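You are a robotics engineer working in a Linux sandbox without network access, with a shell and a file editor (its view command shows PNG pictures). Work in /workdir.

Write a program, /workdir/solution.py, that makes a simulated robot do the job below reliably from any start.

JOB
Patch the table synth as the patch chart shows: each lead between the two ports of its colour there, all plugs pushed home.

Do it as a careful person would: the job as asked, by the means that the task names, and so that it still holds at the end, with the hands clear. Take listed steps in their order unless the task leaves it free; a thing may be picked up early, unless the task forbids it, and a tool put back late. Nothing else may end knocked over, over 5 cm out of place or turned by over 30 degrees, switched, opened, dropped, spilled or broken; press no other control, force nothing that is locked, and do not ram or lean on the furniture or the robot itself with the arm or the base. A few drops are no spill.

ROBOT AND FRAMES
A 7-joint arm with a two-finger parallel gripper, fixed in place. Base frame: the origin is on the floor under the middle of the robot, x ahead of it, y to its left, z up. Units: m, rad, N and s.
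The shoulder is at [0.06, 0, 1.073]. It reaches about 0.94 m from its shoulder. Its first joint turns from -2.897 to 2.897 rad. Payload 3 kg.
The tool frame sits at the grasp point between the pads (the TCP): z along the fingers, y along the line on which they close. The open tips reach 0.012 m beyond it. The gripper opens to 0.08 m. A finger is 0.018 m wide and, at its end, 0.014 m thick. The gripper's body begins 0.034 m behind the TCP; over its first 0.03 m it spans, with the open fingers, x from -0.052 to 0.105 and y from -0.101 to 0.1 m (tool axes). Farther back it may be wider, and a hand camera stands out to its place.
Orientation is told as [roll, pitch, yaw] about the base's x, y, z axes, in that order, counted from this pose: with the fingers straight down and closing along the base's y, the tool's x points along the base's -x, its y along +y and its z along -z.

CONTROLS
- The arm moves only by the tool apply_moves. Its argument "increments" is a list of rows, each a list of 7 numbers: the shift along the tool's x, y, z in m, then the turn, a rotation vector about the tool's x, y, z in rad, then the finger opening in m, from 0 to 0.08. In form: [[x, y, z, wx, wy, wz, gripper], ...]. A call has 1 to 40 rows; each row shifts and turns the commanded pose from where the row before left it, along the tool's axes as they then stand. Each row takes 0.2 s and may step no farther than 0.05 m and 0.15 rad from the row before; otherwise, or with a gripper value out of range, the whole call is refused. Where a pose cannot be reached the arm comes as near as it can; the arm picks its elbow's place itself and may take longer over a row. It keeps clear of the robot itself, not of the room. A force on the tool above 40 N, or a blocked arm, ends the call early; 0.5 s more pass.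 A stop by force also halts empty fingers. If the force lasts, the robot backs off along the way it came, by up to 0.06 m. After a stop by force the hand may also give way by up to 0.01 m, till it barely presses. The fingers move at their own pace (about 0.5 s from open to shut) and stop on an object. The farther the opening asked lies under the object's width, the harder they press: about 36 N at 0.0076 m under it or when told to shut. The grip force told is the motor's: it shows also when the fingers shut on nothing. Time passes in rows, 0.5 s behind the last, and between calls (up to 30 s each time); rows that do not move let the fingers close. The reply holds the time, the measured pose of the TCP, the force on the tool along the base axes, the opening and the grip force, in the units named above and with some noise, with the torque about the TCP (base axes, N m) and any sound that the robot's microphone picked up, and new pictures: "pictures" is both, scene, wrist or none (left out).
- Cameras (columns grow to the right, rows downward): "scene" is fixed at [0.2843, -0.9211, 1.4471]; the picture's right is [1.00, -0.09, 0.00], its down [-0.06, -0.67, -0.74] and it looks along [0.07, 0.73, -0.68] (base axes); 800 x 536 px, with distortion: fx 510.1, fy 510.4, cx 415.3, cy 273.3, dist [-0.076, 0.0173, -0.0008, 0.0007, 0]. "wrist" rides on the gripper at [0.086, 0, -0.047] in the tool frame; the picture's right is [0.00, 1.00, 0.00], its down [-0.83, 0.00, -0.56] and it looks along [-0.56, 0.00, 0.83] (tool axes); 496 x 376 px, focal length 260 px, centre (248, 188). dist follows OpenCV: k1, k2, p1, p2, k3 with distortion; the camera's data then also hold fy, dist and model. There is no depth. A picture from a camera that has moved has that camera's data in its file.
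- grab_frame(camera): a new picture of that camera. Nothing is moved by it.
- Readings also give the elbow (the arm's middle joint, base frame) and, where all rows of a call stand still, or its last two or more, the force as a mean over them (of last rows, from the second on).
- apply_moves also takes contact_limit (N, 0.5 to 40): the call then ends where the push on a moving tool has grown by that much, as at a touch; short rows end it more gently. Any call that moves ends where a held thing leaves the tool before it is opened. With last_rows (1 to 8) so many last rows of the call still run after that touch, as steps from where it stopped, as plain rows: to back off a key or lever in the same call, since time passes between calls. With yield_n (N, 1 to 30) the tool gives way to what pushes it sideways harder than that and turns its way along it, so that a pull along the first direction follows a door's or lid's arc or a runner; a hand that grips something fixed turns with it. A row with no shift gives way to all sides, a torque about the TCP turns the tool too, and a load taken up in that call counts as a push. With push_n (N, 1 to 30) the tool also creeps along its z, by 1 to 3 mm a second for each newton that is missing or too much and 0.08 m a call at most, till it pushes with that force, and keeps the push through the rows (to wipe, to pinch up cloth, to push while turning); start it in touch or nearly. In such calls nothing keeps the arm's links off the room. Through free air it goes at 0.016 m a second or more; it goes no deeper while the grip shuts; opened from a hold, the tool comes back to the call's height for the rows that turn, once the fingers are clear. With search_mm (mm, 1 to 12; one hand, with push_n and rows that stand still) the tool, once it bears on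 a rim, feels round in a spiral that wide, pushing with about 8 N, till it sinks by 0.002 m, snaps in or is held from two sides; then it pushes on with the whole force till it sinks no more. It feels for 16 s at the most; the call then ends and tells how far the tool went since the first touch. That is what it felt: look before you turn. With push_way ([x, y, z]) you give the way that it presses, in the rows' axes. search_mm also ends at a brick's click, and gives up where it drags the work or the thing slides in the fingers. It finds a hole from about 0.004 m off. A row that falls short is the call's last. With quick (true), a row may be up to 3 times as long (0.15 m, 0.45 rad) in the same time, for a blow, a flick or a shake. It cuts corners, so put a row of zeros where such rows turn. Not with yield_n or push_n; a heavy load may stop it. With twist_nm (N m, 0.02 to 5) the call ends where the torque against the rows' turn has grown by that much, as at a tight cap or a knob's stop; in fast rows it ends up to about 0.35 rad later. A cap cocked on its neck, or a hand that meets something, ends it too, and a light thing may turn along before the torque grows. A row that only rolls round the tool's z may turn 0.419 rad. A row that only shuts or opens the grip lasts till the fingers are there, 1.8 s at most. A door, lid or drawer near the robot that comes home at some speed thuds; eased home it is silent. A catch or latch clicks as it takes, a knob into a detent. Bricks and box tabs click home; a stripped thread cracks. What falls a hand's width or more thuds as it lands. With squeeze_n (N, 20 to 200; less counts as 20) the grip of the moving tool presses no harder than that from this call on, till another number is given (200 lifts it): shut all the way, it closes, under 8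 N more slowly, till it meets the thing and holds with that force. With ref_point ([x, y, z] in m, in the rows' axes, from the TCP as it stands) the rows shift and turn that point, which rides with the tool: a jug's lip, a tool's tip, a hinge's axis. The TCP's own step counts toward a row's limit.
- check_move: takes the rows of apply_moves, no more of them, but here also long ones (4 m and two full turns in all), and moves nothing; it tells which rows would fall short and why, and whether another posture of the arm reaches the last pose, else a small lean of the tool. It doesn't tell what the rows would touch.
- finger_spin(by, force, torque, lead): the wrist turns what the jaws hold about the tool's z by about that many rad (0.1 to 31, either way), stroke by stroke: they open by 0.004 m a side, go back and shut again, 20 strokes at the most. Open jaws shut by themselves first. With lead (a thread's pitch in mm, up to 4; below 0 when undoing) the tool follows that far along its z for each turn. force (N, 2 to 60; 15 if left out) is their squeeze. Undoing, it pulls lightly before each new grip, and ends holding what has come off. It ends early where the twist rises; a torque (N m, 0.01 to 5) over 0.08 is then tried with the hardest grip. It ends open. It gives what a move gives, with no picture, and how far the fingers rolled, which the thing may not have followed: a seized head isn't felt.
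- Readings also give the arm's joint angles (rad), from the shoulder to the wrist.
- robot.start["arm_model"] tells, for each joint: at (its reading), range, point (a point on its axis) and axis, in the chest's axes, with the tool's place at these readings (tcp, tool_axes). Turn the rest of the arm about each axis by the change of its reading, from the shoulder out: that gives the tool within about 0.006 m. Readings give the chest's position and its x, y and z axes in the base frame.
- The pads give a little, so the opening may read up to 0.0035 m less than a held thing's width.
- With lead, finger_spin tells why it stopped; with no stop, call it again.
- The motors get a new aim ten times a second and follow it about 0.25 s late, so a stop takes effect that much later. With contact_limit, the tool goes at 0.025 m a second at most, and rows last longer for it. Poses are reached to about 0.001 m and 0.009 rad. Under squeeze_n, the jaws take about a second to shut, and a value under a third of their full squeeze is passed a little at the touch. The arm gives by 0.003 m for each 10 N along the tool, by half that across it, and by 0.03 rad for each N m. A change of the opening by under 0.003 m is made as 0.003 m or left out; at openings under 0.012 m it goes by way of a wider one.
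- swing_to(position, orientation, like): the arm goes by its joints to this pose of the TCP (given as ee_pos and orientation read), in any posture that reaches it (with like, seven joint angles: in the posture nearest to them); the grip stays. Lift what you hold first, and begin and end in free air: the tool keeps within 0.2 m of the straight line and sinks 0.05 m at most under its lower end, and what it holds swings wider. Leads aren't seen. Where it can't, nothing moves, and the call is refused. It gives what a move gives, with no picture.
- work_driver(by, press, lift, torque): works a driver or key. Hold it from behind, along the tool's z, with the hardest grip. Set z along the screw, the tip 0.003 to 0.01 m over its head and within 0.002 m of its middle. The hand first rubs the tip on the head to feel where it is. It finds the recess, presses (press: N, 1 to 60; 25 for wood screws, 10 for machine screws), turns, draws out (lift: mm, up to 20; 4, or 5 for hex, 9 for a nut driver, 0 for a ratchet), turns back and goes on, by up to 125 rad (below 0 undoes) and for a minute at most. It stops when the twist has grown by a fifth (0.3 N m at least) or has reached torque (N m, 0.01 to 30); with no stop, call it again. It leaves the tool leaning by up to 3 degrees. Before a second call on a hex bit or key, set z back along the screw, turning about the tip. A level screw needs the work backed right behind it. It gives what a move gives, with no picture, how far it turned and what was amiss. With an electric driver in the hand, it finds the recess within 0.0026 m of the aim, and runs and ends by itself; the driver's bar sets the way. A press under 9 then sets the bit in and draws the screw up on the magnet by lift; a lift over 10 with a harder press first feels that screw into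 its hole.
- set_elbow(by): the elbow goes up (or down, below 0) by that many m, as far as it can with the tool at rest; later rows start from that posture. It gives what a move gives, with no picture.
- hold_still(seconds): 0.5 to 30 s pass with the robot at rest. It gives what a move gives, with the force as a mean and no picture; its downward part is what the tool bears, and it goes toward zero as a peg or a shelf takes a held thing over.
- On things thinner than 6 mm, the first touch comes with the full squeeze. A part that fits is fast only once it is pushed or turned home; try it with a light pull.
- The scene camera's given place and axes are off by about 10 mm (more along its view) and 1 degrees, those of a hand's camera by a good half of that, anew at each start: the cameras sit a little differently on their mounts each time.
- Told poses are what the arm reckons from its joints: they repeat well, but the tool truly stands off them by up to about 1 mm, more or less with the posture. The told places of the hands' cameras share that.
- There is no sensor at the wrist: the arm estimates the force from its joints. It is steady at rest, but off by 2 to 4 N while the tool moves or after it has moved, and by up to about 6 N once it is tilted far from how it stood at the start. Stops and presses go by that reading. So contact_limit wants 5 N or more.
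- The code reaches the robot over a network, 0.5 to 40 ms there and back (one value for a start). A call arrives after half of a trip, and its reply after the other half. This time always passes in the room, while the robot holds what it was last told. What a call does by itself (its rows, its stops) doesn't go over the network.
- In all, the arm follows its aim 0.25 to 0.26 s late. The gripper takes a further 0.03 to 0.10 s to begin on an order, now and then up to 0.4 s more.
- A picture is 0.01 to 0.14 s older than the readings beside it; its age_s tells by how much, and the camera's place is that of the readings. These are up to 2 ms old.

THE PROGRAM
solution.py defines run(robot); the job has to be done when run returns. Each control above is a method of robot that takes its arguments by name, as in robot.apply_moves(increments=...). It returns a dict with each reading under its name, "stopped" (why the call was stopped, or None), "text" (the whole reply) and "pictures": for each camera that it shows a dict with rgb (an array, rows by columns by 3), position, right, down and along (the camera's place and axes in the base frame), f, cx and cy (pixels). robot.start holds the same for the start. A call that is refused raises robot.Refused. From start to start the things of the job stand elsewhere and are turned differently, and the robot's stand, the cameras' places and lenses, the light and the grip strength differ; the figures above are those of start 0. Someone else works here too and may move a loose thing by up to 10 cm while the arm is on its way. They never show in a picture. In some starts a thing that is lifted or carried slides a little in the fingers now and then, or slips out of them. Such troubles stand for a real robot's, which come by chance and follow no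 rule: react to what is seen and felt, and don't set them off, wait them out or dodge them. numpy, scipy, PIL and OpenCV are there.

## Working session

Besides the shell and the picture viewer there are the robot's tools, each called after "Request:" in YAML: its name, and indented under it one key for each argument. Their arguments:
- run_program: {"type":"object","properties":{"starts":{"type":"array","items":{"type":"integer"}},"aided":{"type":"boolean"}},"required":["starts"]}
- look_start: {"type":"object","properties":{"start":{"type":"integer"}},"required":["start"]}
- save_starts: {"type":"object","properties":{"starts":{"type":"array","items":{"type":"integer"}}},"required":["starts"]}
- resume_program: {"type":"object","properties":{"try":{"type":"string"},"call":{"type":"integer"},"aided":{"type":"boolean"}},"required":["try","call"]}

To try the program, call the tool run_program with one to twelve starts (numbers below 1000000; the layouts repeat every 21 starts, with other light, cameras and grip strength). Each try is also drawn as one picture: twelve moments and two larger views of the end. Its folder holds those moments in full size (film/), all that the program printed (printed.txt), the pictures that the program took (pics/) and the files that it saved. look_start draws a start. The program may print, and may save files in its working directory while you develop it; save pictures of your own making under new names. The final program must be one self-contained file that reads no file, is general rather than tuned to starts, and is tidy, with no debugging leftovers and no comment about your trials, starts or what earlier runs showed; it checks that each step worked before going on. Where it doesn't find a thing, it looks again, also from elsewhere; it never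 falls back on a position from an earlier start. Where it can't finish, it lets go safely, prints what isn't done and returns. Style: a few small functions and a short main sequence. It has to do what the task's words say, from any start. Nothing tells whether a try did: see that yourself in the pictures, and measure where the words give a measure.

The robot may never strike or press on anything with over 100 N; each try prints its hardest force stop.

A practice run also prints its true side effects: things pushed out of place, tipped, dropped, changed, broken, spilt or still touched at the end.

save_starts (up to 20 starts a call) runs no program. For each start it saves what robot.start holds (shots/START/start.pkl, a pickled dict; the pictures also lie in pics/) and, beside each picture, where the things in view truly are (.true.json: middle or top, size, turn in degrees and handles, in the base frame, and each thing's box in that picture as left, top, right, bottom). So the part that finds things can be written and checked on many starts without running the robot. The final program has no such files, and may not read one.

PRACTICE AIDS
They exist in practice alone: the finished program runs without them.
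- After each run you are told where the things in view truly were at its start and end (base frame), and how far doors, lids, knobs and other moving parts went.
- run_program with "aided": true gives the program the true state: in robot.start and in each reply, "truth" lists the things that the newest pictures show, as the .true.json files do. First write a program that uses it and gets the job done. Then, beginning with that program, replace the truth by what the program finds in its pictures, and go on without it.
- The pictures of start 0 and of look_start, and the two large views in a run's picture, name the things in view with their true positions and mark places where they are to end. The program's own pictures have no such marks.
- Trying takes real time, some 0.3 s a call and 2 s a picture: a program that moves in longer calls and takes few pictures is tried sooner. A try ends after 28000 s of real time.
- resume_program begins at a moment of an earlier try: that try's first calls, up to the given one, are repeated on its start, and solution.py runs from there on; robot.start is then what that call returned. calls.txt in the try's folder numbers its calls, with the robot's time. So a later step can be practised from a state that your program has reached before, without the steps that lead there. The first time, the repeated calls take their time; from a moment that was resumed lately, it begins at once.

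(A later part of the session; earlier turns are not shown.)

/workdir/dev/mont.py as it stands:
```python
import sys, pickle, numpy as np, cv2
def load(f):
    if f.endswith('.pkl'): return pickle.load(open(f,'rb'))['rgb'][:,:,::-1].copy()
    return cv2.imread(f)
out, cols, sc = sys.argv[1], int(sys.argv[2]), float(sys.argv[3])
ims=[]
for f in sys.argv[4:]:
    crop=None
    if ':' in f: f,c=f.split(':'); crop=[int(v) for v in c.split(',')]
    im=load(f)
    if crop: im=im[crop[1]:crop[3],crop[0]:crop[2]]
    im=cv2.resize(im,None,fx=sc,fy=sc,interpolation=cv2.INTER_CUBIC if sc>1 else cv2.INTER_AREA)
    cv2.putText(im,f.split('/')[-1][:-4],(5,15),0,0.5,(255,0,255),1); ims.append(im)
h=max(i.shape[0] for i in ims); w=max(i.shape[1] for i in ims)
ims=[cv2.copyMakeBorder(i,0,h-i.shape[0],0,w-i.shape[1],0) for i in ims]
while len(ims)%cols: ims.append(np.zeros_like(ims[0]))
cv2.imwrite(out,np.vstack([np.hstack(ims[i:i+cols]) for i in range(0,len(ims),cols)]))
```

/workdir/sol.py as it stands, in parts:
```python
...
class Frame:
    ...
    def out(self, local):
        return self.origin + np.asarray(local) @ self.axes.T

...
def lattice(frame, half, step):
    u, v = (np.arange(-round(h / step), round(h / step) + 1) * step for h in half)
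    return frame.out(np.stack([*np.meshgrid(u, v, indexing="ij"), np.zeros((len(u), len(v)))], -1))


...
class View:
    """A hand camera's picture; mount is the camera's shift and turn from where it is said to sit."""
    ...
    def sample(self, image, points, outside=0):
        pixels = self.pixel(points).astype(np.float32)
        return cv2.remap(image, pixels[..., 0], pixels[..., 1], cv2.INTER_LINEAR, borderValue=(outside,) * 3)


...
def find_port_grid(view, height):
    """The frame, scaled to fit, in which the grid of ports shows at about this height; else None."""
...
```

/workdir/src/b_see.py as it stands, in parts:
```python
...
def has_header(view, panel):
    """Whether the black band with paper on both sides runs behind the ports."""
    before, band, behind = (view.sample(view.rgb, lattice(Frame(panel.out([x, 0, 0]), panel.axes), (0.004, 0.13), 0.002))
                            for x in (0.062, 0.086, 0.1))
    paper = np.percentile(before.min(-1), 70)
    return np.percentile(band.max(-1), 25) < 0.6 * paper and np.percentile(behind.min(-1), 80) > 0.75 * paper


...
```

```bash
        start, lowest = self.arm.pose, 0.165 if self.arm.opening == SHUT else 0.2
        for height in self.table + lowest + np.array([0, 0.05, 0.1, 0.17]):
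            a, b = (raised(pose, max(height - pose[2], 0)) for pose in (start, goal))
            if self.chart is None or all(self.clearance(pose, OPEN) > 0.015 for pose in np.linspace(a, b, 16)[1:-1]):
                break
        return [a, b, goal]

    def travel(self, goal):
        if not self.arm.go(*self.route(goal), step=0.025 if self.arm.opening == SHUT else 0.045):
            raise Trouble("the arm was stopped on its way")

    # ---- looking

    def find_synth(self):
        """Finds the panel, and measures the hand camera's mounting error on its rings."""
        arm = self.arm
        arm.go(np.r_[arm.pose[:2], 1.12, 0, 0, arm.pose[5]])
        for radius, angle in product((0.47, 0.56, 0.4), np.radians([10, 45, -25, 75, -55])):
            arm.go(looking(heading(angle) * radius + 0.775 * UP, 0.45, angle, 0.5))
            view = arm.look()
            grid = find_port_grid(view, 0.775)
            if grid:
                break
        else:
            raise Trouble("the synth is not in sight")
        slack = np.r_[[0.1] * 4, [0.03] * 3, [0.04] * 3]
        shots = [(view.picture, ring_pixels(view, grid, 0.006))]
        self.panel, arm.mount = fit_panel(shots, level(grid.origin, grid.yaw), arm.mount, slack)
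        for yaw, pitch in ((-1.4, 0.2), (0, 0), (1.4, 0.5)):
            arm.go(looking(self.panel.origin, 0.24, self.panel.yaw + yaw, pitch))
            view = arm.look()
            shots.append((view.picture, ring_pixels(view, self.panel, 0.02)))
            self.panel, arm.mount = fit_panel(shots, self.panel, arm.mount, slack)
        if min(len(rings) for _, rings in shots) < 10:
            raise Trouble("the ports do not show clearly")
        self.white = paper_white(view, self.panel)

    def read_chart(self):
        target, yaw = self.panel.out([0.3, 0, 0.09]), self.panel.yaw
        for distance, aside in ((0.4, 0), (0.34, 0), (0.38, 0.12), (0.38, -0.12), (0.3, 0)):
            self.arm.go(looking(target + self.panel.axes[:, 1] * aside, distance, yaw, -0.1))
            view = self.arm.look()
            fit, chart = find_chart(view, self.panel)
            patch = read_patch(view, chart)
            if fit > 0.4 and patch == self.patch and all(len(ports) == 2 for ports in patch.values()):
                self.chart = chart
                return
            if fit > 0.3:
                target, yaw, self.patch = chart.out([CHART_RISE, 0, 0]), chart.yaw, patch
        raise Trouble("the chart cannot be read")

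    def check_panel(self, view):
        """Updates the panel's place from the rings in view; tells whether there were any."""
        rings = ring_pixels(view, self.panel, 0.005)
        if rings:
            slack = np.r_[0.01, 0.01, 0, 0.003, np.zeros(6)]
            self.panel, _ = fit_panel([(view.picture, rings)], self.panel, self.arm.mount, slack)
        return bool(rings)

    def sight(self, colour):
        view = self.arm.look()
        return view, likeness(view.rgb, self.white, colour)

    def overview(self, side):
        """Two views of the table beside the synth."""
        views = []
        for x, pitch in ((-0.03, 0.55), (0.09, 0.55)):
            self.travel(looking(self.panel.out([x, side * 0.24, -SYNTH_HEIGHT]), 0.36, self.panel.yaw + side * np.pi / 2, pitch))
            views.append(self.arm.look())
        return views

    def loose_plugs(self, colour, views):
        sights = [(view, likeness(view.rgb, self.white, colour)) for view in views]
        seated = [self.hole(port) + 0.017 * UP for port in self.seated]
        found = [(score, plug) for score, plug in find_plugs(sights, self.table)
                 if self.distance(plug[:3]) > 0 and all(length(plug[:3] - place) > 0.02 for place in seated)]
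        return found[:len(self.free_ports(colour))]

    def free_ports(self, colour):
        return [port for port in self.patch[colour] if port not in self.seated]

    # ---- picking a plug

    def grasps(self, plug):
        """Ways to take a plug, the best first, as (pose, opening, held point, pin's way, held point to tip)."""
        way, found = heading(plug[3], plug[4]), []
        for flip, pitch, roll, skew, back in product((0, 1), (0.35, 0.17, 0, -0.17), (0, -0.1, 0.1), (0, -0.25, 0.25, -0.5, 0.5), (0.003, -0.005, 0.009)):
            opening, point = EASED + 0.018 * abs(skew), plug[:3] - back * way
            pose = placing(np.zeros(3), point, plug[3] + np.pi * (1 - flip) + skew, pitch, roll)
            pose[2] += point[2] - tool(pose).out(fingers(opening))[:, 2].min() - BARREL_RADIUS + 0.0015
            held_way = (way @ tool(pose).axes) * [1, 0, 1]
            dip = np.arctan2(held_way[2], abs(held_way[0]))
            wrist = abs(pose[5] - bearing(point) - 0.78)
            cost = flip + abs(dip - 0.35) + 4 * abs(roll) + 1.5 * abs(skew) + 30 * abs(back - 0.003) + 3 * ramp(wrist, 2.6, 2.9)
            if dip > -0.1:
                found.append((cost, pose, opening, tool(pose).into(point) * [1, 0, 1], held_way / length(held_way), MIDDLE_TO_TIP + back))
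        rated = []
        for cost, *grasp in sorted(found, key=lambda grasp: grasp[0]):
            if len(rated) > 5 and cost > rated[5][0]:
                break
            room = self.clearance(*grasp[:2])
            if room > 0.004:
                rated = sorted(rated + [(cost + ramp(room, 0.014, 0.004), grasp)], key=lambda grasp: grasp[0])
        return [grasp for _, grasp in rated[:8]]

    def best_grasp(self, plug):
        for grasp in self.grasps(plug):
            if self.arm.reaches(*self.route(grasp[0])):
                return grasp
        raise Trouble("there is no room to take a plug")

    def pick(self, colour, plug):
        """Looks closely at a plug and takes it by its barrel; gives how it lies in the tool frame."""
        arm = self.arm
        pose, opening, *_ = self.best_grasp(plug)
        arm.opening = 0.05
        self.travel(raised(pose, 0.13) + np.r_[tool(pose).axes[:2, 1] * 0.05, 0, 0, 0, 0])
        sights = [self.sight(colour)]
        arm.go(raised(pose, 0.08))
        sights.append(self.sight(colour))
        score, plug = fit_plug(sights, plug, self.table)
        if score < 0.4:
            raise Trouble("a plug is no longer where it was")
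        pose, arm.opening, *held = self.best_grasp(plug)
        if abs(pose - raised(arm.pose, -0.08)).max() > 0.2:
            self.travel(raised(pose, 0.08))
        arm.go(raised(pose, 0.08), raised(pose, 0.05))
        arm.settle(raised(pose, 0.05))
        arm.go(pose, step=0.005, contact_limit=7)
        if arm.pose[2] - pose[2] > 0.005:
            raise Trouble("something lies in the fingers' way")
        arm.grip(SHUT, squeeze_n=20)
        arm.rise(0.04, step=0.01)
        if not arm.holds_plug():
            raise Trouble("the fingers missed a plug")
        return held

    # ---- turning it upright

    def arc(self, x, side, point, way, reach):
        """Poses that swing the hand over the pin's tip while that rests on an end wall, at this x of the panel."""
        inward, facing = -side * self.panel.axes[:, 1], np.sign(way[0])
        dip = np.arctan2(way[2], abs(way[0]))
        first, spot = max(dip, 0.4), self.panel.out([x, side * END_WALL, -0.012])
        poses = []
        for done in np.linspace(0, 1, 9):
            angle = first + (np.pi / 2 - first) * done
            place = spot - inward * (PIN_RADIUS * np.sin(angle) + reach * np.cos(angle)) + UP * reach * np.sin(angle)
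            held = point * [1 - done, 0, 1] - [0.003 * facing * done, 0, 0]
            poses.append(placing(held, place, bearing(-facing * inward), facing * (dip - first) * (1 - done)))
        return [poses[0] - np.r_[0.007 * inward, 0, 0, 0]] + poses

    def stand_up(self, point, way, reach):
        """Turns the held plug in the fingers till it points along them; gives where its tip should then be."""
        arm, here = self.arm, self.panel.into(self.arm.pose[:3])
        side, rated = np.sign(here[1]), []
        for x in np.arange(-0.055, 0.12, 0.007):
            poses = self.arc(x, side, point, way, reach)
            room = min(self.clearance(pose, 0.014) for pose in poses[:6:2])
            if room > 0.004:
                rated.append((abs(x - here[0]) + 0.1 * ramp(room, 0.014, 0.004), poses))
        if not rated:
            raise Trouble("there is no room to turn a plug")
        poses = min(rated, key=lambda rating: rating[0])[1]
        self.travel(raised(poses[0], 0.02))
        arm.settle(poses[0])
        arm.go(*poses[1:], step=0.004)
        arm.go(arm.pose + np.r_[side * 0.003 * self.panel.axes[:, 1], 0, 0, 0], raised(arm.pose, 0.03), step=0.01)
        arm.grip(SHUT, squeeze_n=200)
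        if not arm.holds_plug():
            raise Trouble("a plug slipped out")
        return np.array([-0.003 * np.sign(way[0]), 0, point[2] + reach])

    # ---- plugging it in

    def measure_tip(self, port, tip, yaw):
        """Hovers over the port and finds the pin's tip in the tool frame."""
        arm, shots = self.arm, []
        self.travel(placing(tip, self.hole(port) + 0.03 * UP, yaw))
        for height in (0.03, 0.016):
            arm.settle(placing(tip, self.hole(port) + height * UP, yaw))
            shots.append((arm.look(), tool(arm.pose)))
            self.check_panel(shots[-1][0])
        clearness, y, root, end = find_pin(shots, tip[0])
        if not arm.holds_plug() or clearness < 0.1:
            raise Trouble("the plug does not stand in the fingers")
        return np.array([tip[0], y, end])

    def enter(self, port, tip, yaw):
        """Sets the pin into the port's mouth, feeling round it where the first try meets the panel."""
        arm = self.arm
        for aside in [(0, 0), (0.0025, 0), (-0.0025, 0), (0, 0.002), (0, -0.002), (0.005, 0), (-0.005, 0)]:
            pose = placing(tip + [*aside, 0], self.hole(port), yaw)
            arm.settle(raised(pose, 0.008))
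            arm.rise(-0.02, step=0.004, contact_limit=6)
            if pose[2] - arm.pose[2] > 0.0055:
                return
            arm.rise(0.008)
        raise Trouble("the pin does not find its port")

    def push_home(self, port):
        arm = self.arm
        for _ in range(8):
            arm.send([[0] * 6] * 5, push_n=29, yield_n=1)
            if "snap" in str(arm.reading.get("heard")):
                break
        else:
            raise Trouble("a plug does not snap home")
        arm.rise(0.0003 * arm.reading["force"][2])
        self.seated[port] = arm.pose
        arm.grip(EASED)
        arm.rise(0.08)

    def plug_in(self, port, tip):
        yaw = self.arm.pose[5]
        self.enter(port, self.measure_tip(port, tip, yaw), yaw)
        self.push_home(port)

    # ---- the leads

    def find_leads(self):
        for side in (1, -1):
            views = self.overview(side)
            for colour in self.patch:
                for score, plug in self.loose_plugs(colour, views)[:1]:
                    self.sides[colour] = max(self.sides.get(colour, (0, 0)), (score, np.sign(self.panel.into(plug[:3])[1])))
        self.sides = {colour: side for colour, (_, side) in self.sides.items()}

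    def patch_plug(self, colour):
        side = self.sides.get(colour, 1)
        self.arm.opening = OPEN
        plugs = self.loose_plugs(colour, self.overview(side))
        if not plugs:
            raise Trouble(f"no loose {colour} plug is in sight")
        plug = min((plug for score, plug in plugs if score > 0.8 * plugs[0][0]), key=lambda plug: self.panel.into(plug[:3])[0])
        port = min(self.free_ports(colour), key=lambda port: length(self.hole(port) - plug[:3]))
        self.plug_in(port, self.stand_up(*self.pick(colour, plug)))

    def let_go(self):
        arm = self.arm
        if arm.opening == SHUT and arm.reading["gripper_width"] > 0.002:
            side = np.sign(self.panel.into(arm.pose[:3])[1])
            arm.rise(0.04)
            self.travel(placing(np.zeros(3), self.panel.out([0.03, side * 0.27, 0.04]), arm.pose[5]))
            arm.rise(-0.07, step=0.005, contact_limit=6)
        arm.grip(0.03)
        arm.rise(0.1)


def run(robot):
    job = Job(robot)
    job.find_synth()
    job.read_chart()
    job.find_leads()
    for colour in sorted(job.patch, key=lambda colour: sum((column - 2.5) ** 2 for column, _ in job.patch[colour])):
        for _ in range(4):
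            if job.free_ports(colour):
                try:
                    job.patch_plug(colour)
                except Trouble as trouble:
                    print(f"{colour}: {trouble}")
                    job.let_go()
    job.travel(looking(job.panel.origin, 0.35, job.panel.yaw, 0.4))
    print("not done:", {colour: job.free_ports(colour) for colour in job.patch if job.free_ports(colour)})
EOF
cat > z_dbg.py <<'EOF'


# ======== practice logging
import pickle as _pk, time as _tm, io as _io, contextlib as _cl
np.set_printoptions(precision=4, suppress=True, linewidth=200)
_log = open('log.txt', 'w'); _S = {'n': 0, 'job': None, 'tag': '', 'calls': 0, 'sum': []}
def L(*a): print(*a, file=_log, flush=True)
def _fmt(v):
    if isinstance(v, View): return 'V'
    if isinstance(v, Frame): return f'F({v.origin},{v.yaw:.4f})'
    if isinstance(v, (list, tuple)): return '[' + ', '.join(_fmt(x) for x in v) + ']'
    if isinstance(v, np.ndarray): return str(v) if v.size < 12 else 'arr'
    if isinstance(v, float): return f'{v:.4f}'
    return str(v)
def _wrap(owner, name, res=True):
    f = getattr(owner, name) if owner else globals()[name]
    def g(*a, **k):
        old = _S['tag']; _S['tag'] = name; t = _tm.process_time(); args = _fmt(a[1:] if owner else a)
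        if owner: L(f'> {name} {args} call {_S["calls"]} t {_S["job"].arm.reading["clock"]}')
        try: r = f(*a, **k)
        except Trouble as e: L(f'! {name}: {e}'); raise
        finally: _S['tag'] = old
        if res and r is not None: L(f'< {name} {_fmt(r)} cpu {_tm.process_time() - t:.1f}')
        return r
    setattr(owner, name, g) if owner else globals().__setitem__(name, g)
for _n in _WRAP_JOB if '_WRAP_JOB' in globals() else 'patch_plug loose_plugs best_grasp pick stand_up measure_tip enter push_home let_go find_leads read_chart unplug lay_out shove check_patch find_synth_again sweep'.split():
    if hasattr(Job, _n): _wrap(Job, _n)
for _n in ('find_pin', 'find_chart', 'read_patch'):
    if _n in globals(): _wrap(None, _n)
class _Robot:
    def __init__(s, r): s.r = r; s.start = r.start; s.Refused = r.Refused
    def __getattr__(s, n):
        f = getattr(s.r, n)
        def g(**k):
            o = f(**k); _S['calls'] += 1; job = _S['job']
            if n == 'grab_frame':
                _S['n'] += 1; d = dict(o['pictures'][k['camera']]); a = job.arm
                d.update(pose=a.pose, mount=a.mount, truth=o.get('truth'), white=job.white, seated=list(job.seated),
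                         panel=job.panel and (job.panel.origin, job.panel.yaw), chart=job.chart and (job.chart.origin, job.chart.axes), colour=_S.get('colour'))
                nm = f'{_S["n"]:03d}_{_S["tag"]}'; _pk.dump(d, open(nm + '.pkl', 'wb')); L('  pic', nm)
                for t in o.get('truth') or []:
                    if 'plug' in t['name'] and length(np.array(t['centre']) - a.pose[:3]) < 0.03: L('   truth in hand', t['name'], tool(a.pose).into(t['centre']), t.get('tilt'))
            elif n == 'check_move':
                if 'would fall short' in o: L('  short', str(o['would fall short'])[:150])
            elif o['stopped'] or o.get('heard') or 'push_n' in k or max(map(abs, o['force'])) > 5:
                L('  ', _S['calls'], {a: b for a, b in k.items() if a != 'increments'}, o['ee_pos'], o['orientation'], 'F', o['force'], o['gripper_width'], o.get('heard', ''), str(o['stopped'])[:75])
            return o
        return g
_init = Job.__init__
def _init2(s, r): _S['job'] = s; _init(s, r)
Job.__init__ = _init2
_pp = Job.patch_plug
def _pp2(s, colour, *a): _S['colour'] = colour; return _pp(s, colour, *a)
Job.patch_plug = _pp2
_run = run
def run(robot):
    _run(_Robot(robot)); _S['tag'] = 'end'; _S['job'].arm.look()
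EOF
cat > /workdir/build.sh <<'EOF'
#!/bin/bash
# build.sh [clean|extra files]
cd /workdir
cat src/a_geo.py src/b_see.py src/c_plug.py src/d_arm.py src/e_job.py > sol.py
if [ "$1" = clean ]; then cp sol.py solution.py; else cat sol.py "$@" src/z_dbg.py > solution.py; fi
python3 -c "import ast;ast.parse(open('solution.py').read())"
EOF
chmod +x /workdir/build.sh; /workdir/build.sh; cd /workdir; python3 - <<'EOF'
import pickle,time,numpy as np
from sol import *
np.set_printoptions(precision=4,suppress=True,linewidth=200)
print(len(HAND),len(FINGER))
for s in (0,5,13,14,16,20,18,48):
    D=f'runs/008_start{s}/'; p,yaw,fix=pickle.load(open(D+'cal.pkl','rb'))
    v=View(pickle.load(open(D+'find.pkl','rb')),np.zeros(6)); t=time.time(); g=find_port_grid(v,0.775)
    print(s,g and (g.origin,round(g.yaw,3)),p,round(yaw,3),round(time.time()-t,1))
    v=View(pickle.load(open(D+'chart.pkl','rb')),fix); t=time.time(); f,c=find_chart(v,level(p,yaw)); print('   ',round(f,2),level(p,yaw).into(c.origin),round(c.yaw-yaw,2),len(read_patch(v,c)),round(time.time()-t,1))
EOF
```

```text
1358 104
0 (array([ 0.4283, -0.2046,  0.775 ]), np.float64(0.054)) [ 0.4262 -0.2019  0.7733] 0.065 0.3
    0.68 [ 0.214 -0.048 -0.045] 0.09 7 1.0
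5 (array([0.316 , 0.3852, 0.775 ]), np.float64(0.912)) [0.3124 0.3836 0.7749] 0.91 0.2
    0.63 [ 0.2071  0.081  -0.045 ] -0.13 7 0.9
13 (array([ 0.3951, -0.118 ,  0.775 ]), np.float64(0.156)) [ 0.3877 -0.1204  0.7746] 0.15 0.2
    0.67 [ 0.1824 -0.1009 -0.045 ] -0.13 7 0.9
14 (array([ 0.4249, -0.1976,  0.775 ]), np.float64(0.038)) [ 0.4306 -0.2088  0.7741] 0.037 0.2
    0.68 [ 0.1819  0.0185 -0.045 ] 0.02 7 0.8
16 None [0.4184 0.1537 0.7746] 0.751 0.2
    0.58 [ 0.2719 -0.0396 -0.045 ] -0.15 7 0.9
20 (array([0.3254, 0.3149, 0.775 ]), np.float64(0.483)) [0.328  0.3033 0.773 ] 0.48 0.2
    0.37 [ 0.2133  0.1033 -0.045 ] 0.36 7 0.9
18 (array([ 0.4171, -0.1848,  0.775 ]), np.float64(0.242)) [ 0.4166 -0.1942  0.7745] 0.238 0.2
    0.72 [ 0.1903 -0.0616 -0.045 ] -0.17 7 0.9
48 (array([ 0.42  , -0.2388,  0.775 ]), np.float64(-0.061)) [ 0.4312 -0.2384  0.7735] -0.053 0.2
    0.74 [ 0.1956 -0.0163 -0.045 ] 0.07 7 0.8
```

```bash
cd /workdir; python3 - <<'EOF'
import pickle,time,numpy as np,sol
from sol import *
np.set_printoptions(precision=4,suppress=True,linewidth=200)
def hh(view, panel):
    before, band, behind = (view.sample(view.rgb, lattice(Frame(panel.out([x, 0, 0]), panel.axes), (0.004, 0.13), 0.002)) for x in (0.062, 0.086, 0.1))
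    r=(np.percentile(before.min(-1), 70),np.percentile(band.max(-1), 25),np.percentile(behind.min(-1), 80))
    if r not in seen and len(seen)<2: seen.append(r); print('  ',round(panel.yaw,2),r)
    return False
sol.has_header=hh
for s in (0,5,13,14,16,20,18,48):
    D=f'runs/008_start{s}/'; seen=[]; print(s)
    v=View(pickle.load(open(D+'find.pkl','rb')),np.zeros(6)); g=find_port_grid(v,0.775)
EOF
python3 dev/mont.py v/a.png 2 1.3 runs/008_start{16,20}/find.pkl
```

```text
0
   0.05 (np.float64(212.0), np.float64(90.0), np.float64(194.0))
   0.05 (np.float64(212.0), np.float64(91.0), np.float64(194.0))
5
   0.91 (np.float64(212.0), np.float64(124.0), np.float64(202.0))
   -2.23 (np.float64(213.0), np.float64(151.0), np.float64(73.20000000000005))
13
   0.16 (np.float64(169.0), np.float64(98.5), np.float64(157.0))
   0.16 (np.float64(169.0), np.float64(97.0), np.float64(157.0))
14
   0.04 (np.float64(178.0), np.float64(66.0), np.float64(170.0))
   0.04 (np.float64(178.0), np.float64(68.0), np.float64(166.0))
16
   0.74 (np.float64(191.0), np.float64(118.0), np.float64(178.0))
   0.74 (np.float64(190.0), np.float64(118.5), np.float64(177.0))
20
   -2.66 (np.float64(196.0), np.float64(91.0), np.float64(73.0))
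   -2.66 (np.float64(197.0), np.float64(95.0), np.float64(73.0))
18
   0.24 (np.float64(196.0), np.float64(67.0), np.float64(183.0))
   0.24 (np.float64(196.0), np.float64(60.5), np.float64(185.0))
48
   -0.06 (np.float64(208.0), np.float64(76.0), np.float64(189.20000000000005))
   -0.06 (np.float64(208.0), np.float64(73.5), np.float64(193.0))
```

View /workdir/v/a.png

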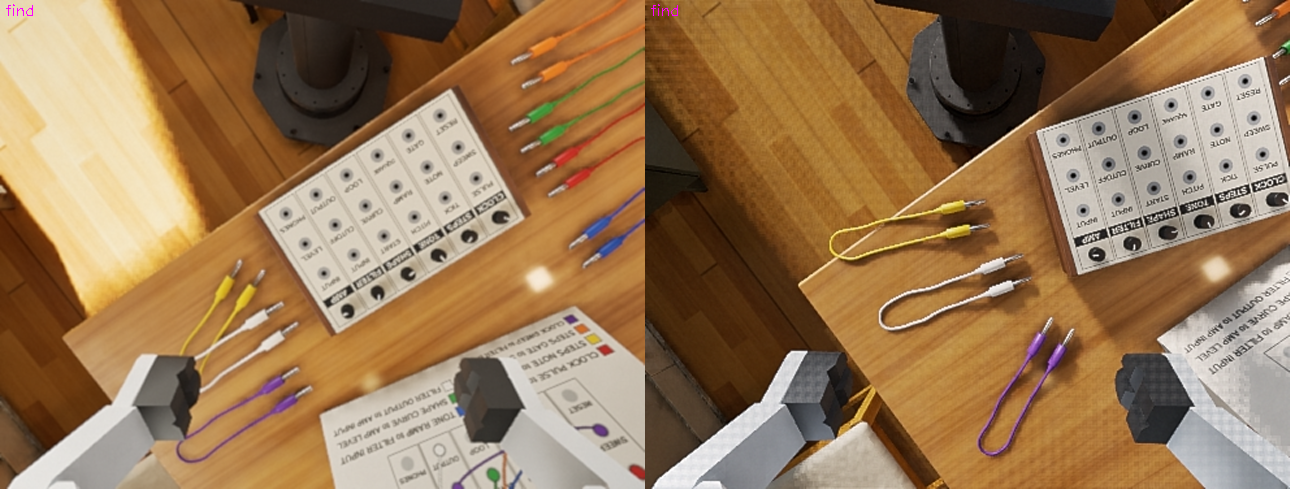

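```bash
cd /workdir; sed -i 's/np.percentile(band.max(-1), 25) < 0.6 \* paper/np.percentile(band.max(-1), 25) < 0.8 * paper/' src/b_see.py; ./build.sh
```

```text
(no output)
```

Request:
run_program:
  starts: [0,1,2,3]
  aided: true

```text
start 0: the program ran to its end; ended at 798 s after 554 calls; force stops 0; side effects: none; picture: runs/016_start0/film.png
truly, at the start (base frame, m): red lead middle [0.458, 0.152, 0.733]; red plug middle [0.461, 0.03, 0.737], turned 19.0 degrees; red plug middle [0.497, 0.036, 0.737], turned 24.0 degrees; yellow lead middle [0.321, -0.586, 0.733]; yellow plug middle [0.312, -0.464, 0.737], turned 168.0 degrees; yellow plug middle [0.348, -0.466, 0.737], turned 45.0 degrees; orange lead middle [0.313, 0.221, 0.733]; orange plug middle [0.305, 0.098, 0.737], turned 174.0 degrees; orange plug middle [0.341, 0.101, 0.737], turned 150.0 degrees; purple lead middle [0.566, -0.544, 0.733]; purple plug middle [0.506, -0.437, 0.737], turned -167.0 degrees; purple plug middle [0.539, -0.424, 0.737], turned 70.0 degrees; blue lead middle [0.575, 0.206, 0.733]; blue plug middle [0.575, 0.083, 0.737], turned 25.0 degrees; blue plug middle [0.61, 0.088, 0.737], turned 175.0 degrees; green lead middle [0.414, 0.228, 0.735]
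truly, at the end (base frame, m): red lead middle [0.458, 0.152, 0.733]; red plug middle [0.462, 0.03, 0.737], turned 15.0 degrees; red plug middle [0.497, 0.036, 0.737], turned 26.0 degrees; yellow lead middle [0.446, -0.103, 0.782]; yellow plug middle [0.473, -0.174, 0.781], turned -94.0 degrees; yellow plug middle [0.445, 0.075, 0.738], turned -179.0 degrees; orange lead middle [0.313, 0.221, 0.733]; orange plug middle [0.305, 0.098, 0.737], turned 174.0 degrees; orange plug middle [0.341, 0.101, 0.737], turned 150.0 degrees; purple lead middle [0.41, -0.358, 0.785]; purple plug middle [0.431, -0.273, 0.781], turned -97.0 degrees; purple plug middle [0.543, -0.362, 0.737], turned 107.0 degrees; blue lead middle [0.404, -0.293, 0.799]; blue plug middle [0.425, -0.178, 0.781], turned -79.0 degrees; blue plug middle [0.492, -0.385, 0.737], turned 91.0 degrees; green lead middle [0.351, -0.133, 0.795]
yellow: there is no room to take a plug
yellow: there is no room to take a plug
yellow: the plug does not stand in the fingers
orange: there is no room to take a plug
orange: there is no room to take a plug
orange: there is no room to take a plug
orange: there is no room to take a plug
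blue: a plug does not snap home
blue: no loose blue plug is in sight
blue: no loose blue plug is in sight
green: there is no room to take a plug
green: there is no room to take a plug
green: there is no room to take a plug
red: something lies in the fingers' way
red: something lies in the fingers' way
red: something lies in the fingers' way
red: something lies in the fingers' way
purple: there is no room to take a plug
purple: there is no room to take a plug
purple: there is no room to take a plug
white: something lies in the fingers' way
white: something lies in the fingers' way
not done: {'red': [(0, 0), (1, 0)], 'purple': [(0, 1)], 'yellow': [(1, 1)], 'orange': [(1, 2), (3, 0)], 'blue': [(4, 0)], 'green': [(5, 1)]}

start 1: the program ran to its end; ended at 719 s after 495 calls; force stops 1, the hardest at 40 N; side effects: none; picture: runs/016_start1/film.png
truly, at the start (base frame, m): red lead middle [0.524, 0.446, 0.733]; red plug middle [0.513, 0.324, 0.737], turned 20.0 degrees; red plug middle [0.549, 0.325, 0.737], turned 18.0 degrees; yellow lead middle [0.381, -0.28, 0.733]; yellow plug middle [0.376, -0.157, 0.737], turned 166.0 degrees; yellow plug middle [0.412, -0.161, 0.737], turned 43.0 degrees; orange lead middle [0.351, 0.457, 0.733]; orange plug middle [0.354, 0.335, 0.737], turned 179.0 degrees; orange plug middle [0.389, 0.341, 0.737], turned 155.0 degrees; purple lead middle [0.605, -0.281, 0.733]; purple plug middle [0.549, -0.172, 0.737], turned -169.0 degrees; purple plug middle [0.583, -0.16, 0.737], turned 68.0 degrees; blue lead middle [0.591, 0.458, 0.733]; blue plug middle [0.606, 0.336, 0.737], turned 32.0 degrees; blue plug middle [0.641, 0.346, 0.737], turned -177.0 degrees; green lead middle [0.466, 0.442, 0.733]
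truly, at the end (base frame, m): red lead middle [0.53, 0.268, 0.784]; red plug middle [0.546, 0.191, 0.781], turned -90.0 degrees; red plug middle [0.651, 0.229, 0.737], turned 58.0 degrees; yellow lead middle [0.466, 0.106, 0.816]; yellow plug middle [0.53, 0.096, 0.781], turned -108.0 degrees; yellow plug middle [0.491, 0.152, 0.787], turned -123.0 degrees; orange lead middle [0.47, 0.42, 0.737]; orange plug middle [0.444, 0.356, 0.743], turned -94.0 degrees; orange plug middle [0.401, 0.305, 0.737], turned -22.0 degrees; purple lead middle [0.451, -0.071, 0.77]; purple plug middle [0.465, 0.01, 0.781], turned -92.0 degrees; purple plug middle [0.592, -0.106, 0.737], turned 90.0 degrees; blue lead middle [0.446, 0.051, 0.816]; blue plug middle [0.482, 0.105, 0.781], turned -88.0 degrees; blue plug middle [0.513, 0.002, 0.781], turned -72.0 degrees; green lead middle [0.465, 0.44, 0.733]
orange: a plug does not snap home
orange: something lies in the fingers' way
orange: something lies in the fingers' way
orange: something lies in the fingers' way
green: something lies in the fingers' way
green: something lies in the fingers' way
green: something lies in the fingers' way
green: something lies in the fingers' way
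red: there is no room to take a plug
red: there is no room to take a plug
red: there is no room to take a plug
purple: there is no room to take a plug
purple: there is no room to take a plug
purple: there is no room to take a plug
not done: {'red': [(1, 0)], 'purple': [(0, 1)], 'orange': [(1, 2), (3, 0)], 'green': [(3, 1), (5, 1)]}

start 2: the program ran to its end; ended at 1034 s after 704 calls; force stops 0; side effects: none; picture: runs/016_start2/film.png
truly, at the start (base frame, m): red lead middle [0.514, 0.464, 0.733]; red plug middle [0.512, 0.341, 0.737], turned 24.0 degrees; red plug middle [0.547, 0.346, 0.737], turned 22.0 degrees; yellow lead middle [0.356, -0.33, 0.733]; yellow plug middle [0.36, -0.207, 0.737], turned 162.0 degrees; yellow plug middle [0.395, -0.214, 0.737], turned 38.0 degrees; orange lead middle [0.372, 0.421, 0.733]; orange plug middle [0.365, 0.299, 0.737], turned 175.0 degrees; orange plug middle [0.401, 0.302, 0.737], turned 151.0 degrees; purple lead middle [0.539, -0.27, 0.733]; purple plug middle [0.589, -0.158, 0.737], turned 140.0 degrees; purple plug middle [0.619, -0.177, 0.737], turned 17.0 degrees; blue lead middle [0.619, 0.475, 0.733]; blue plug middle [0.593, 0.355, 0.737], turned 13.0 degrees; blue plug middle [0.629, 0.353, 0.737], turned 163.0 degrees; green lead middle [0.462, 0.435, 0.733]
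truly, at the end (base frame, m): red lead middle [0.493, 0.283, 0.775]; red plug middle [0.523, 0.188, 0.781], turned -103.0 degrees; red plug middle [0.605, 0.39, 0.737], turned 115.0 degrees; yellow lead middle [0.44, 0.042, 0.796]; yellow plug middle [0.513, 0.093, 0.781], turned -104.0 degrees; yellow plug middle [0.408, -0.051, 0.781], turned -94.0 degrees; orange lead middle [0.491, 0.165, 0.802]; orange plug middle [0.422, 0.15, 0.781], turned -103.0 degrees; orange plug middle [0.424, 0.284, 0.747], turned -114.0 degrees; purple lead middle [0.442, -0.081, 0.771]; purple plug middle [0.455, 0.002, 0.781], turned -105.0 degrees; purple plug middle [0.458, -0.145, 0.737], turned -77.0 degrees; blue lead middle [0.652, 0.379, 0.739]; blue plug middle [0.557, 0.332, 0.738], turned 175.0 degrees; blue plug middle [0.639, 0.236, 0.737], turned 167.0 degrees; green lead middle [0.387, -0.013, 0.777]
yellow: the pin does not find its port
yellow: a plug is no longer where it was
yellow: a plug is no longer where it was
orange: there is no room to take a plug
orange: there is no room to take a plug
orange: there is no room to take a plug
blue: a plug does not snap home
blue: something lies in the fingers' way
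blue: a plug does not snap home
blue: something lies in the fingers' way
green: a plug does not snap home
green: no loose green plug is in sight
green: no loose green plug is in sight
red: something lies in the fingers' way
red: something lies in the fingers' way
red: something lies in the fingers' way
purple: the arm falls short of a pose
purple: something lies in the fingers' way
purple: something lies in the fingers' way
white: a plug does not snap home
not done: {'red': [(1, 0)], 'purple': [(0, 1)], 'yellow': [(1, 1)], 'orange': [(3, 0)], 'blue': [(2, 1), (4, 0)], 'green': [(5, 1)]}

start 3: the program ran to its end; ended at 747 s after 531 calls; force stops 0; side effects: none; picture: runs/016_start3/film.png
truly, at the start (base frame, m): red lead middle [0.485, 0.147, 0.733]; red plug middle [0.464, 0.026, 0.737], turned 15.0 degrees; red plug middle [0.5, 0.025, 0.737], turned 13.0 degrees; yellow lead middle [0.39, -0.546, 0.733]; yellow plug middle [0.331, -0.442, 0.737], turned 114.0 degrees; yellow plug middle [0.362, -0.424, 0.737], turned 31.0 degrees; orange lead middle [0.321, 0.148, 0.733]; orange plug middle [0.309, 0.026, 0.737], turned 172.0 degrees; orange plug middle [0.345, 0.027, 0.737], turned 141.0 degrees; purple lead middle [0.485, -0.613, 0.733]; purple plug middle [0.477, -0.491, 0.737], turned 164.0 degrees; purple plug middle [0.513, -0.494, 0.737], turned 58.0 degrees; blue lead middle [0.607, 0.07, 0.733]; blue plug middle [0.55, -0.039, 0.737], turned -2.0 degrees; blue plug middle [0.584, -0.051, 0.737], turned 148.0 degrees; green lead middle [0.374, 0.144, 0.733]
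truly, at the end (base frame, m): red lead middle [0.392, -0.008, 0.789]; red plug middle [0.423, -0.085, 0.781], turned -97.0 degrees; red plug middle [0.51, -0.027, 0.737], turned 63.0 degrees; yellow lead middle [0.468, -0.27, 0.821]; yellow plug middle [0.424, -0.182, 0.781], turned -98.0 degrees; yellow plug middle [0.419, -0.398, 0.75], turned -13.0 degrees; orange lead middle [0.321, 0.148, 0.733]; orange plug middle [0.309, 0.026, 0.737], turned 172.0 degrees; orange plug middle [0.345, 0.027, 0.737], turned 132.0 degrees; purple lead middle [0.386, -0.441, 0.744]; purple plug middle [0.466, -0.497, 0.737], turned 103.0 degrees; purple plug middle [0.292, -0.527, 0.737], turned -35.0 degrees; blue lead middle [0.411, -0.079, 0.783]; blue plug middle [0.376, -0.182, 0.781], turned -96.0 degrees; blue plug middle [0.566, -0.059, 0.737], turned 73.0 degrees; green lead middle [0.342, -0.114, 0.811]
yellow: the fingers missed a plug
yellow: the fingers missed a plug
yellow: there is no room to take a plug
orange: there is no room to take a plug
orange: there is no room to take a plug
orange: there is no room to take a plug
orange: there is no room to take a plug
blue: there is no room to take a plug
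blue: there is no room to take a plug
blue: there is no room to take a plug
green: there is no room to take a plug
green: there is no room to take a plug
green: there is no room to take a plug
red: there is no room to take a plug
red: there is no room to take a plug
red: there is no room to take a plug
purple: a plug does not snap home
purple: something lies in the fingers' way
purple: something lies in the fingers' way
purple: something lies in the fingers' way
white: there is no room to take a plug
white: a plug does not snap home
white: the fingers missed a plug
not done: {'red': [(1, 0)], 'purple': [(0, 1), (4, 1)], 'yellow': [(1, 1)], 'orange': [(1, 2), (3, 0)], 'blue': [(4, 0)], 'green': [(5, 1)], 'white': [(4, 2)]}
```

```bash
cd /workdir; cut -c1-230 runs/016_start0/log.txt | head -120
```

```text
  pic 001_
  pic 002_
  pic 003_
  pic 004_
> read_chart [] call 9 t 16.1
  pic 005_read_chart
< find_chart [0.6438, F([ 0.6403 -0.236   0.7277],0.1551)] cpu 1.0
< read_patch {'red': [(0, 0), (1, 0)], 'purple': [(0, 1), (4, 1)], 'yellow': [(1, 1), (2, 0)], 'orange': [(1, 2), (3, 0)], 'blue': [(2, 1), (4, 0)], 'green': [(3, 1), (5, 1)], 'white': [(4, 2), (5, 0)]} cpu 0.0
  pic 006_read_chart
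< find_chart [0.6738, F([ 0.6412 -0.2364  0.7277],0.1536)] cpu 1.0
< read_patch {'red': [(0, 0), (1, 0)], 'purple': [(0, 1), (4, 1)], 'yellow': [(1, 1), (2, 0)], 'orange': [(1, 2), (3, 0)], 'blue': [(2, 1), (4, 0)], 'green': [(3, 1), (5, 1)], 'white': [(3, 2), (4, 2), (5, 0)]} cpu 0.0
  pic 007_read_chart
< find_chart [0.6356, F([ 0.6404 -0.2364  0.7277],0.1533)] cpu 1.1
< read_patch {'red': [(0, 0), (1, 0)], 'purple': [(0, 1), (4, 1)], 'yellow': [(1, 1), (2, 0)], 'orange': [(1, 2), (3, 0)], 'blue': [(2, 1), (4, 0)], 'white': [(2, 2), (3, 2), (4, 2), (5, 0), (5, 2)], 'green': [(3, 1), (5, 1)]} cpu
  pic 008_read_chart
< find_chart [0.6338, F([ 0.6405 -0.2351  0.7277],0.1535)] cpu 1.1
< read_patch {'red': [(0, 0), (1, 0)], 'purple': [(0, 1), (4, 1)], 'yellow': [(1, 1), (2, 0)], 'orange': [(1, 2), (3, 0)], 'blue': [(2, 1), (4, 0)], 'green': [(3, 1), (5, 1)], 'white': [(4, 2), (5, 0)]} cpu 0.0
  pic 009_read_chart
< find_chart [0.7268, F([ 0.6413 -0.236   0.7277],0.1505)] cpu 1.1
< read_patch {'red': [(0, 0), (1, 0)], 'purple': [(0, 1), (4, 1)], 'yellow': [(1, 1), (2, 0)], 'orange': [(1, 2), (3, 0)], 'blue': [(2, 1), (4, 0)], 'green': [(3, 1), (5, 1)], 'white': [(4, 2), (5, 0)]} cpu 0.0
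> find_leads [] call 19 t 30.7
  pic 010_find_leads
  pic 011_find_leads
> loose_plugs [red, [V, V]] call 23 t 38.5
< loose_plugs [[0.9536, [0.4949 0.0445 0.7347 4.8854 0.    ]], [0.9436, [0.4589 0.0386 0.7347 4.8953 0.    ]]] cpu 1.6
> loose_plugs [purple, [V, V]] call 23 t 38.5
< loose_plugs [] cpu 0.1
> loose_plugs [yellow, [V, V]] call 23 t 38.5
< loose_plugs [] cpu 0.1
> loose_plugs [orange, [V, V]] call 23 t 38.5
< loose_plugs [[0.8338, [0.3054 0.1105 0.7347 4.8274 0.    ]], [0.8245, [0.3412 0.1135 0.7347 4.8162 0.    ]]] cpu 1.6
> loose_plugs [blue, [V, V]] call 23 t 38.5
< loose_plugs [[0.9228, [0.6087 0.0989 0.7347 4.8542 0.    ]], [0.9002, [0.5733 0.0938 0.7347 4.8688 0.    ]]] cpu 0.8
> loose_plugs [green, [V, V]] call 23 t 38.5
< loose_plugs [[0.9084, [0.4228 0.1195 0.7347 4.584  0.    ]], [0.8975, [0.3853 0.1173 0.7347 4.6263 0.    ]]] cpu 1.7
> loose_plugs [white, [V, V]] call 23 t 38.5
< loose_plugs [[0.4301, [ 0.616  -0.088   0.8233  4.6152  0.0967]]] cpu 1.5
  pic 012_find_leads
  pic 013_find_leads
> loose_plugs [red, [V, V]] call 27 t 53.9
< loose_plugs [] cpu 0.0
> loose_plugs [purple, [V, V]] call 27 t 53.9
< loose_plugs [[0.9134, [ 0.541  -0.4338  0.7347  1.934   0.    ]], [0.8972, [ 0.5078 -0.4469  0.7347  1.9395  0.    ]]] cpu 1.5
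> loose_plugs [yellow, [V, V]] call 27 t 53.9
< loose_plugs [[0.8287, [ 0.3113 -0.4759  0.7347  1.435   0.    ]], [0.8002, [ 0.3477 -0.4787  0.7347  1.4272  0.    ]]] cpu 1.5
> loose_plugs [orange, [V, V]] call 27 t 53.9
< loose_plugs [[0.4360, [ 0.4912 -0.66    0.783   5.1042 -0.9615]], [0.4188, [ 0.4697 -0.702   0.7347  0.0889  0.    ]]] cpu 1.4
> loose_plugs [blue, [V, V]] call 27 t 53.9
< loose_plugs [] cpu 0.0
> loose_plugs [green, [V, V]] call 27 t 53.9
< loose_plugs [] cpu 0.1
> loose_plugs [white, [V, V]] call 27 t 53.9
< loose_plugs [[0.7789, [ 0.439  -0.4405  0.7347  1.439   0.    ]], [0.7417, [ 0.403  -0.4355  0.7347  1.4293  0.    ]]] cpu 1.5
> patch_plug [yellow] call 27 t 53.9
  pic 014_patch_plug
  pic 015_patch_plug
> loose_plugs [yellow, [V, V]] call 31 t 63.5
< loose_plugs [[0.8325, [ 0.3116 -0.4763  0.7347  1.4367  0.    ]], [0.7879, [ 0.3477 -0.4788  0.7347  1.4317  0.    ]]] cpu 1.5
> pick [yellow, [ 0.3116 -0.4763  0.7347  1.4367  0.    ]] call 31 t 63.5
> best_grasp [[ 0.3116 -0.4763  0.7347  1.4367  0.    ]] call 31 t 63.5
< best_grasp [[ 0.3112 -0.4793  0.7435  0.      0.35   -1.7049], 0.0230, [-0.003   0.      0.0083], [ 0.9394 -0.      0.3429], 0.0500] cpu 0.0
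  pic 016_pick
  pic 017_pick
> best_grasp [[ 0.3113 -0.4776  0.7347  1.4202  0.    ]] call 36 t 68.8
< best_grasp [[ 0.3109 -0.4806  0.7435  0.      0.35   -1.7214], 0.0230, [-0.003   0.      0.0083], [0.9394 0.     0.3429], 0.0500] cpu 0.0
   39 {'contact_limit': 7} [0.3106, -0.4807, 0.7445] [0.0, 0.349, -1.726] F [1.5, 1.9, 0.0] 0.0231  stopped in row 11: the force on the tool changed by as much as was asked; t
< pick [[-0.003   0.      0.0083], [0.9394 0.     0.3429], 0.0500] cpu 0.2
> stand_up [[-0.003   0.      0.0083], [0.9394 0.     0.3429], 0.0500] call 41 t 76.6
< stand_up [-0.003   0.      0.0583] cpu 0.1
> measure_tip [[2, 0], [-0.003   0.      0.0583], -1.5080] call 46 t 88.7
  pic 018_measure_tip
   truth in hand yellow plug [-0.0031  0.0002  0.024 ] 2
  pic 019_measure_tip
   truth in hand yellow plug [-0.0033  0.0001  0.0238] 3
< find_pin [0.5792499, 0.0004, 0.0338, 0.0633] cpu 0.0
< measure_tip [-0.003   0.0004  0.0633] cpu 0.2
> enter [[2, 0], [-0.003   0.0004  0.0633], -1.5080] call 53 t 95.9
> push_home [[2, 0]] call 55 t 98.9
   56 {'push_n': 29, 'yield_n': 1} [0.473, -0.1711, 0.811] [-0.005, 0.0, -1.51] F [-2.6, 2.8, 17.5] 0.013  None
   57 {'push_n': 29, 'yield_n': 1} [0.4732, -0.1704, 0.8035] [-0.014, -0.009, -1.515] F [-2.8, 2.5, 30.0] 0.013 snap None
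   58 {} [0.4731, -0.1704, 0.8035] [-0.012, -0.005, -1.515] F [4.5, -0.8, 5.1] 0.013  None
> patch_plug [yellow] call 60 t 106.3
  pic 020_patch_plug
  pic 021_patch_plug
> loose_plugs [yellow, [V, V]] call 64 t 111.0
< loose_plugs [[0.6284, [ 0.3693 -0.384   0.7347  3.426   0.    ]]] cpu 1.2
> pick [yellow, [ 0.3693 -0.384   0.7347  3.426   0.    ]] call 64 t 111.0
> best_grasp [[ 0.3693 -0.384   0.7347  3.426   0.    ]] call 64 t 111.0
< best_grasp [[ 0.3645 -0.3854  0.7439  0.1     0.      0.5344], 0.0275, [ 0.     -0.      0.0092], [0.9997 0.     0.0255], 0.0420] cpu 0.1
  pic 022_pick
  pic 023_pick
> best_grasp [[ 0.3758 -0.3816  0.7347  3.3444  0.    ]] call 69 t 119.3
! best_grasp: there is no room to take a plug
! pick: there is no room to take a plug
! patch_plug: there is no room to take a plug
> let_go [] call 69 t 119.3
> patch_plug [yellow] call 71 t 123.0
  pic 024_patch_plug
  pic 025_patch_plug
> loose_plugs [yellow, [V, V]] call 75 t 130.1
< loose_plugs [[0.6465, [ 0.369  -0.3838  0.7347  3.4134  0.    ]]] cpu 1.1
> pick [yellow, [ 0.369  -0.3838  0.7347  3.4134  0.    ]] call 75 t 130.1
> best_grasp [[ 0.369  -0.3838  0.7347  3.4134  0.    ]] call 75 t 130.1
< best_grasp [[ 0.3642 -0.3852  0.7439  0.1     0.      0.5218], 0.0275, [ 0.     -0.      0.0092], [0.9997 0.     0.0255], 0.0420] cpu 0.1
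  pic 026_pick
  pic 027_pick
> best_grasp [[ 0.3754 -0.3812  0.7347  3.3456  0.    ]] call 80 t 138.3
! best_grasp: there is no room to take a plug
! pick: there is no room to take a plug
! patch_plug: there is no room to take a plug
> let_go [] call 80 t 138.3
> patch_plug [yellow] call 82 t 141.9
  pic 028_patch_plug
  pic 029_patch_plug
> loose_plugs [yellow, [V, V]] call 86 t 149.1
< loose_plugs [[0.6354, [ 0.3694 -0.3833  0.7347  3.4045  0.    ]]] cpu 1.3
> pick [yellow, [ 0.3694 -0.3833  0.7347  3.4045  0.    ]] call 86 t 149.1
> best_grasp [[ 0.3694 -0.3833  0.7347  3.4045  0.    ]] call 86 t 149.1
< best_grasp [[ 0.3646 -0.3846  0.7439  0.1     0.      0.5129], 0.0275, [ 0.     -0.      0.0092], [0.9997 0.     0.0255], 0.0420] cpu 0.1
  pic 030_pick
```

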